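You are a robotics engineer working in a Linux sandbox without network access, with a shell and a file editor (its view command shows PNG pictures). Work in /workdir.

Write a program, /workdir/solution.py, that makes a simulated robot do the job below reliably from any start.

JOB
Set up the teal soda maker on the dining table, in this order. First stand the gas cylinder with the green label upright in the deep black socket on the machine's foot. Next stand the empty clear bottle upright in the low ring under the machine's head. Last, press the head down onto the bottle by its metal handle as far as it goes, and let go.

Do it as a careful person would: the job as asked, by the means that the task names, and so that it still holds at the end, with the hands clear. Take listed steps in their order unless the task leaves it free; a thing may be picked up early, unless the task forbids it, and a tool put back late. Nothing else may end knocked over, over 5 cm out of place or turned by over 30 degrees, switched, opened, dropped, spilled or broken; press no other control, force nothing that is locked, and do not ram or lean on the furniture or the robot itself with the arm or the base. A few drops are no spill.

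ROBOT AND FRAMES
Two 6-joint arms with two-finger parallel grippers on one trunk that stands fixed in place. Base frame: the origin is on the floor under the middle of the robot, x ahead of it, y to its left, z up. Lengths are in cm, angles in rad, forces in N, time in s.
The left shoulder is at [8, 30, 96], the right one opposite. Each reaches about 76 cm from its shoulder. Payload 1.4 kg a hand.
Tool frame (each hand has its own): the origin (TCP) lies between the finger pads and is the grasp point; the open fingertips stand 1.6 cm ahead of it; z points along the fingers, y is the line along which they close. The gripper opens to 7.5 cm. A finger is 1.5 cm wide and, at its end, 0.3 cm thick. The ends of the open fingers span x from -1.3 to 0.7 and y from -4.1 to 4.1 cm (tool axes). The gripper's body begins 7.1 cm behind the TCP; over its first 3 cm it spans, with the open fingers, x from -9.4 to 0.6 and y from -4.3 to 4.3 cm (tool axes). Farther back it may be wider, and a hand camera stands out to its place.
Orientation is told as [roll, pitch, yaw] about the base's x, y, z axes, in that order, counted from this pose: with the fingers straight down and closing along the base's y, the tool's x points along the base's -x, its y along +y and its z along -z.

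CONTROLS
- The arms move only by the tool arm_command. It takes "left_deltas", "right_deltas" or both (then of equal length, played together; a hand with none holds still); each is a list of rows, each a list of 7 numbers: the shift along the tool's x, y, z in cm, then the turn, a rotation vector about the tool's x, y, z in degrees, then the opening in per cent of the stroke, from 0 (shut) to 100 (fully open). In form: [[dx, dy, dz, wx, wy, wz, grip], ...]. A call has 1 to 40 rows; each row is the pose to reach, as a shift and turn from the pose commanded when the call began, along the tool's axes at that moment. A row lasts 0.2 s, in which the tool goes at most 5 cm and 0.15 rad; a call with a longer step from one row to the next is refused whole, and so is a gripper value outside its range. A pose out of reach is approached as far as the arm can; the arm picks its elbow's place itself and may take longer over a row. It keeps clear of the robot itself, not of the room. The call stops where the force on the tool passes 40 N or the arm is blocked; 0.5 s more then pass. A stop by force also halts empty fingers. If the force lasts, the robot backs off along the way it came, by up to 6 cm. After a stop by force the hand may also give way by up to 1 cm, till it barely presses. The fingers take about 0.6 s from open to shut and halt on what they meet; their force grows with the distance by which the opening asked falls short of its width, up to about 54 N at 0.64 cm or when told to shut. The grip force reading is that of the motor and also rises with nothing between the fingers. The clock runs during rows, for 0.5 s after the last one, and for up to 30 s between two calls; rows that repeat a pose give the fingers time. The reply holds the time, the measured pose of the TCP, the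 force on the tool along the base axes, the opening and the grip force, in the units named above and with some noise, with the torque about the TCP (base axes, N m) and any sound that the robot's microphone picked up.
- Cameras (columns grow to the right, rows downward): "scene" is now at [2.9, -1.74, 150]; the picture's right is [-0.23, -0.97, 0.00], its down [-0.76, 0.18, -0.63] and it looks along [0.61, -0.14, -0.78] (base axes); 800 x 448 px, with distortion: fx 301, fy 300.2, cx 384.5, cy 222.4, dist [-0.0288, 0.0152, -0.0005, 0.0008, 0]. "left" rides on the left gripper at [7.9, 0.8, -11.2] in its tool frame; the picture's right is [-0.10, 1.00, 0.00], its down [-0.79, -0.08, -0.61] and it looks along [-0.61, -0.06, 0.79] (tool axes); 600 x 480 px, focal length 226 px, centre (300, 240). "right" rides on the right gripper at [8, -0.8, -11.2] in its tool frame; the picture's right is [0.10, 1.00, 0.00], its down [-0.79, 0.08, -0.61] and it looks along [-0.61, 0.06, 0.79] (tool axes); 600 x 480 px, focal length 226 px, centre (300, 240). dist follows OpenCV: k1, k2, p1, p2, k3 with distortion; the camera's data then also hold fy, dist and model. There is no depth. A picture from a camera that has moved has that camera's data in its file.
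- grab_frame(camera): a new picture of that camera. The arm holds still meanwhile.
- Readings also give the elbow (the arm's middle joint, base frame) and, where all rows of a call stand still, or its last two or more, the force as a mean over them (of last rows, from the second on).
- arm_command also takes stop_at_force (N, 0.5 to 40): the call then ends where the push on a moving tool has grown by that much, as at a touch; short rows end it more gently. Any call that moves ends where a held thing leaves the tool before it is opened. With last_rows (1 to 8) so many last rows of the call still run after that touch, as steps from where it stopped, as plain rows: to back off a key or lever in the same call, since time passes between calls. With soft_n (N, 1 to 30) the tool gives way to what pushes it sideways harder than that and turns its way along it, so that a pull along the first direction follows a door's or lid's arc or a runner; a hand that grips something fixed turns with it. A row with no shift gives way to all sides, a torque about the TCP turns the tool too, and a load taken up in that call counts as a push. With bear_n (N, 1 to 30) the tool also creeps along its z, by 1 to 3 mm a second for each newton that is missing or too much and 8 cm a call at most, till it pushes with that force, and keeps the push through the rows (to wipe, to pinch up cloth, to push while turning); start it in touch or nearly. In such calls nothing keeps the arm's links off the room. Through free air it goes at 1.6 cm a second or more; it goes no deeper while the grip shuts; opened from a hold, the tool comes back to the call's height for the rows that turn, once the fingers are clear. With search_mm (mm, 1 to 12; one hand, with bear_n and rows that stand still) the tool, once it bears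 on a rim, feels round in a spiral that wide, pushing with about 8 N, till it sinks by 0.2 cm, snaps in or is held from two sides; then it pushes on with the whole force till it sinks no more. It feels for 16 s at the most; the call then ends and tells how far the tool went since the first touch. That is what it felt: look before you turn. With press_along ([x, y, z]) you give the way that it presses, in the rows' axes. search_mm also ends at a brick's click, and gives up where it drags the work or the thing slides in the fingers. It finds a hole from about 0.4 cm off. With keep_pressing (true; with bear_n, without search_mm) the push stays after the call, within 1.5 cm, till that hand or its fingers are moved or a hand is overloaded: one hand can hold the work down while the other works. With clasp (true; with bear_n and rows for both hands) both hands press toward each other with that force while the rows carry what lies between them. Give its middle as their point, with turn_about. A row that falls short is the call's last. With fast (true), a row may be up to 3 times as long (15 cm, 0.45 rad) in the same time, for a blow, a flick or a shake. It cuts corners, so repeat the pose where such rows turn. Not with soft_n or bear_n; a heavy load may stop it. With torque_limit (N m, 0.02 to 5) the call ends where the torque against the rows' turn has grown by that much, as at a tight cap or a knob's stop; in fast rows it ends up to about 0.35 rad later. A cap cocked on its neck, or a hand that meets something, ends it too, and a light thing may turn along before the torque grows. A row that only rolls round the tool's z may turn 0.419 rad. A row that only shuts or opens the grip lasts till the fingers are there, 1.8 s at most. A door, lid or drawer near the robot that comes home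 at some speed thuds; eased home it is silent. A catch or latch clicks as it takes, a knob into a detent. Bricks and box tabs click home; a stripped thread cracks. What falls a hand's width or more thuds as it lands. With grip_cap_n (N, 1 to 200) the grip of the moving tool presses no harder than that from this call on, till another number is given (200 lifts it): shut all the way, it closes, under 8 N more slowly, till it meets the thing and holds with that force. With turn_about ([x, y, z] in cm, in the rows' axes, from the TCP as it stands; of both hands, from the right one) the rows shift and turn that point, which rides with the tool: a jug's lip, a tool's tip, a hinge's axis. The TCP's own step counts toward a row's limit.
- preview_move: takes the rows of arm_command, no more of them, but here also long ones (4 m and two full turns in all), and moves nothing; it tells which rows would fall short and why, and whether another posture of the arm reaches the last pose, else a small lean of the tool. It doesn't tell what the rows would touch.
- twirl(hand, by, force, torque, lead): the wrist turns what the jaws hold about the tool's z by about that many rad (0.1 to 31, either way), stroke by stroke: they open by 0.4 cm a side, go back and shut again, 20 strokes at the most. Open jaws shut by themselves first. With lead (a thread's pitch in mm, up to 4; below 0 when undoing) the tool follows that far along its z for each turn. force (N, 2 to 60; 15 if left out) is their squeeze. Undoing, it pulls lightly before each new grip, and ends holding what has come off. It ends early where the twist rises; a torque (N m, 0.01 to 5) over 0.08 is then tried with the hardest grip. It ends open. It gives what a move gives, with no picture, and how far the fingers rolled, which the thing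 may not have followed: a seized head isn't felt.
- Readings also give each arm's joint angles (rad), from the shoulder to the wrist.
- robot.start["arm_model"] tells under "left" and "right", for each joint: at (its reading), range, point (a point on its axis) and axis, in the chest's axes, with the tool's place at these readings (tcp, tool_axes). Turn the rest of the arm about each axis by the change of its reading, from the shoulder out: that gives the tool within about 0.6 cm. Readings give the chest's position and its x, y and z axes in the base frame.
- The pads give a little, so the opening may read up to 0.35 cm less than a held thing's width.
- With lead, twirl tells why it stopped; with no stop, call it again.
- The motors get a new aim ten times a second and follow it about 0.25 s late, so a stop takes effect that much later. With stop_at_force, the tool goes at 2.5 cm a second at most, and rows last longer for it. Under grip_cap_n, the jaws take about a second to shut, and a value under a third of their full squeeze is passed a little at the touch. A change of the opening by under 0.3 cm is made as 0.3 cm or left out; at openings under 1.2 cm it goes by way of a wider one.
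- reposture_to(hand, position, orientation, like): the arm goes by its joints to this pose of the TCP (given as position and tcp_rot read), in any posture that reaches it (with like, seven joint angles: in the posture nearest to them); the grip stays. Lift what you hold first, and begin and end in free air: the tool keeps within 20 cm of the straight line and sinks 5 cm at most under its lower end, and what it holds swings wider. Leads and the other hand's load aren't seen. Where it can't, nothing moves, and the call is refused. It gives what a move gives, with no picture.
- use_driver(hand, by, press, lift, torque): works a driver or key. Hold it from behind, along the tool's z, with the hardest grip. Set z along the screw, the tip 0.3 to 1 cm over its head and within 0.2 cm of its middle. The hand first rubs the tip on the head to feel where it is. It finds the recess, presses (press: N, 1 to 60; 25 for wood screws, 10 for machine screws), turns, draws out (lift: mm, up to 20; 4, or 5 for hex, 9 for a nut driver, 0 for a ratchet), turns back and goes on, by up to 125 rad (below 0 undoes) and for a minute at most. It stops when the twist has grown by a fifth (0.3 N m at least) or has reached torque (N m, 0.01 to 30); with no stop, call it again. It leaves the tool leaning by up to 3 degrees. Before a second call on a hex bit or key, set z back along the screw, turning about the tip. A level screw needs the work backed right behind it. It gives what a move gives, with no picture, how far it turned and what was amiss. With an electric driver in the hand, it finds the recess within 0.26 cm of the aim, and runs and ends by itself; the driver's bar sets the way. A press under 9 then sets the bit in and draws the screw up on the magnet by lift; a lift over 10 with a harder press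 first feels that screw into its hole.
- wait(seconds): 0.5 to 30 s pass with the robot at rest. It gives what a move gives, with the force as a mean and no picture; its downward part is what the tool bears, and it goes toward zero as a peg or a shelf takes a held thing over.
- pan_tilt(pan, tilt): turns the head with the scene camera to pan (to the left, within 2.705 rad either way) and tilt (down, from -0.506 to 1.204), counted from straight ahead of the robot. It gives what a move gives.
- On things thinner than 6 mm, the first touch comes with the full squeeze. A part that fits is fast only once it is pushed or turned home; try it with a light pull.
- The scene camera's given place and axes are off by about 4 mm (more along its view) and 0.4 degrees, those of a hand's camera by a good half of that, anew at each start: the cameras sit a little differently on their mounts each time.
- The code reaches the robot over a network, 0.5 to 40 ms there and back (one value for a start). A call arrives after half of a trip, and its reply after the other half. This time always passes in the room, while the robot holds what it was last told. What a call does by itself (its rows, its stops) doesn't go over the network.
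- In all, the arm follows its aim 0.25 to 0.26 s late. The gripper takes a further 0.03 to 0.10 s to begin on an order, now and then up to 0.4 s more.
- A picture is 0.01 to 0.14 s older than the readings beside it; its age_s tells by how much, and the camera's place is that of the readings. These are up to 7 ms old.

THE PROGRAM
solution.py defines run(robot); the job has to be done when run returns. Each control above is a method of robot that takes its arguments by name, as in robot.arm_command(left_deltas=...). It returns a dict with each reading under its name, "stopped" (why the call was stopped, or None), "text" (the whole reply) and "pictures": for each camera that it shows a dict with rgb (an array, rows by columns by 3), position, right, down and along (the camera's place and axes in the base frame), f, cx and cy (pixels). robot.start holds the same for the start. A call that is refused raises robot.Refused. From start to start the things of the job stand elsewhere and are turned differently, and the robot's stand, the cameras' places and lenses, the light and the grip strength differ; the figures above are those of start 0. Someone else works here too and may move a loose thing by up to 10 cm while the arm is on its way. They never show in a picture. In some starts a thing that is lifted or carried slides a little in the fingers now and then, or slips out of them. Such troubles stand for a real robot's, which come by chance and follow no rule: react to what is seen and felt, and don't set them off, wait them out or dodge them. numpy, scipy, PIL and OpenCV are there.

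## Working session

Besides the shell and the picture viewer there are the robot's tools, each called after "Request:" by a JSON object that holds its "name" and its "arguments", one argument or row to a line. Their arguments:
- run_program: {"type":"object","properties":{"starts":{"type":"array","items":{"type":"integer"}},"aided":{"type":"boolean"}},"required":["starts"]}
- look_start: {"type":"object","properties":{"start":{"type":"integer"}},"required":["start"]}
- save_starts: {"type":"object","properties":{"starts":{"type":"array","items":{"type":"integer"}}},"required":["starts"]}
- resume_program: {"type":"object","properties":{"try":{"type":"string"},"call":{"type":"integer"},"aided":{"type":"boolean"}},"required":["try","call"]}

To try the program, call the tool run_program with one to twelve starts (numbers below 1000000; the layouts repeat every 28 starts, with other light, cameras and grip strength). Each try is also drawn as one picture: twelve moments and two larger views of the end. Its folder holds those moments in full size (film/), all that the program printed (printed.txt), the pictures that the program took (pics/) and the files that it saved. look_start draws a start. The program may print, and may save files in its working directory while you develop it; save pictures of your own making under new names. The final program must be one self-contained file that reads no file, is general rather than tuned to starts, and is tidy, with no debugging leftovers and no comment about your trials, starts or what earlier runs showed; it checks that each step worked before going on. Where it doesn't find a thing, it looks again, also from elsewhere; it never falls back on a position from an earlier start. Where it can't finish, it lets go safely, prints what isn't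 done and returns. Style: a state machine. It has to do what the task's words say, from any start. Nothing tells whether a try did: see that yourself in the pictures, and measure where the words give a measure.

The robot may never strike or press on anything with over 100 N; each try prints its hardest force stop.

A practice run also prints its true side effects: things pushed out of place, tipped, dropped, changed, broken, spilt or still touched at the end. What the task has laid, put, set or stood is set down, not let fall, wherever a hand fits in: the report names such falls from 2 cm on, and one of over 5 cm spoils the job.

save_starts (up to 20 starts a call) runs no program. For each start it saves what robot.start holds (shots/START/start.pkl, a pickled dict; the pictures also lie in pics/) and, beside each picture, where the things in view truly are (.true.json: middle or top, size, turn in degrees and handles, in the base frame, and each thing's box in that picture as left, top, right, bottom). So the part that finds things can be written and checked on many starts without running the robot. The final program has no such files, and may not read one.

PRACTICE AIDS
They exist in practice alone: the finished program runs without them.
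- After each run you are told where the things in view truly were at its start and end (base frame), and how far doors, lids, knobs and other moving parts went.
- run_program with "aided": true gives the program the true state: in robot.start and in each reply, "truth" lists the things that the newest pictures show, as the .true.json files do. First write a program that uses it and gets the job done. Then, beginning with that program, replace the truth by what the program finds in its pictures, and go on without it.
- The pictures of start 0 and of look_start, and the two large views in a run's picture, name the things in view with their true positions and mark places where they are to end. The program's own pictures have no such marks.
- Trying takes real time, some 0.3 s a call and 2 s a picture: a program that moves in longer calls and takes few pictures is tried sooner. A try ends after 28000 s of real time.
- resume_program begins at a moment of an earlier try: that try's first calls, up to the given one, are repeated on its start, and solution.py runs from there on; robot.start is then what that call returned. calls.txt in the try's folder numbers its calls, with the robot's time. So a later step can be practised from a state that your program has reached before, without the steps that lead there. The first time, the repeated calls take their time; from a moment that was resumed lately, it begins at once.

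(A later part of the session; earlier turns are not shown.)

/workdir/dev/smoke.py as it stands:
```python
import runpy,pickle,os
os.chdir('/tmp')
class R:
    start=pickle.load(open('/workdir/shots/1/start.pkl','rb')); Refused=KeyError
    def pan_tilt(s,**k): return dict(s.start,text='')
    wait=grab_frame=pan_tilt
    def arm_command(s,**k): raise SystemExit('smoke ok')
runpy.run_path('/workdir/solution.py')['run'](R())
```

View /workdir/runs/022_start8081/film.png

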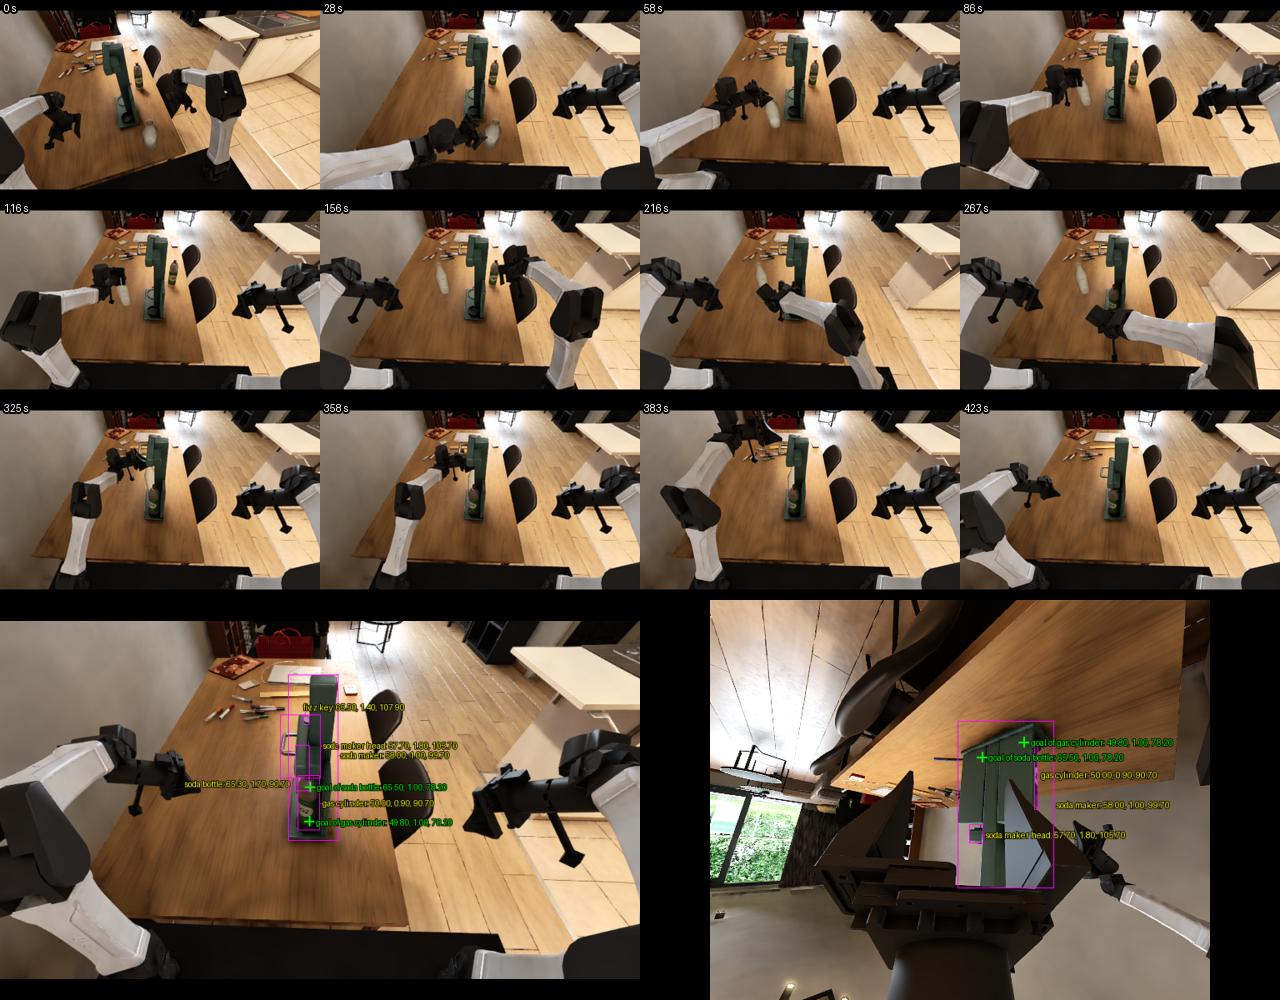

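View /workdir/runs/022_start9090/film.png

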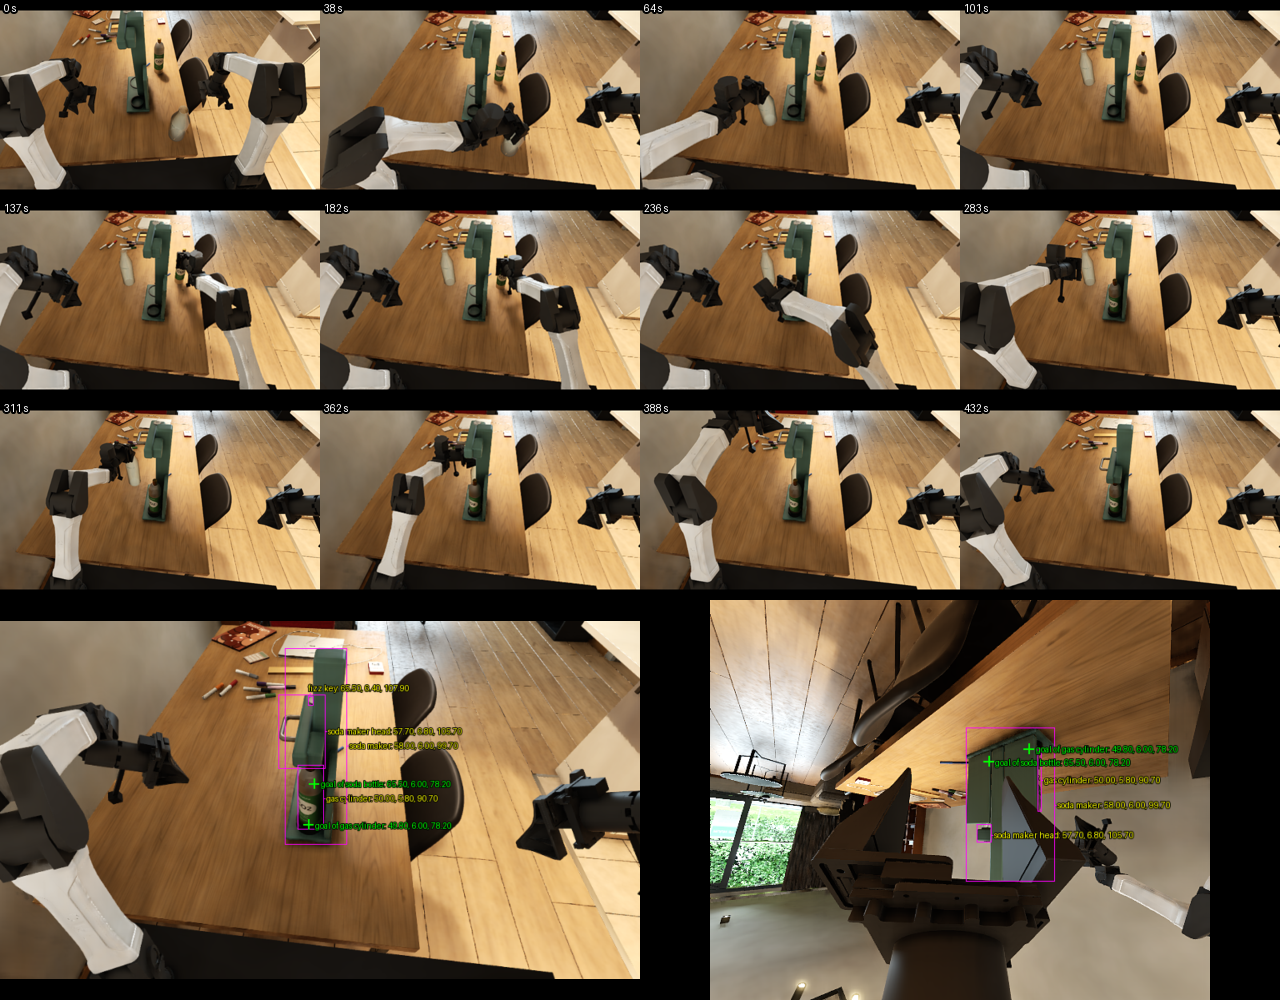

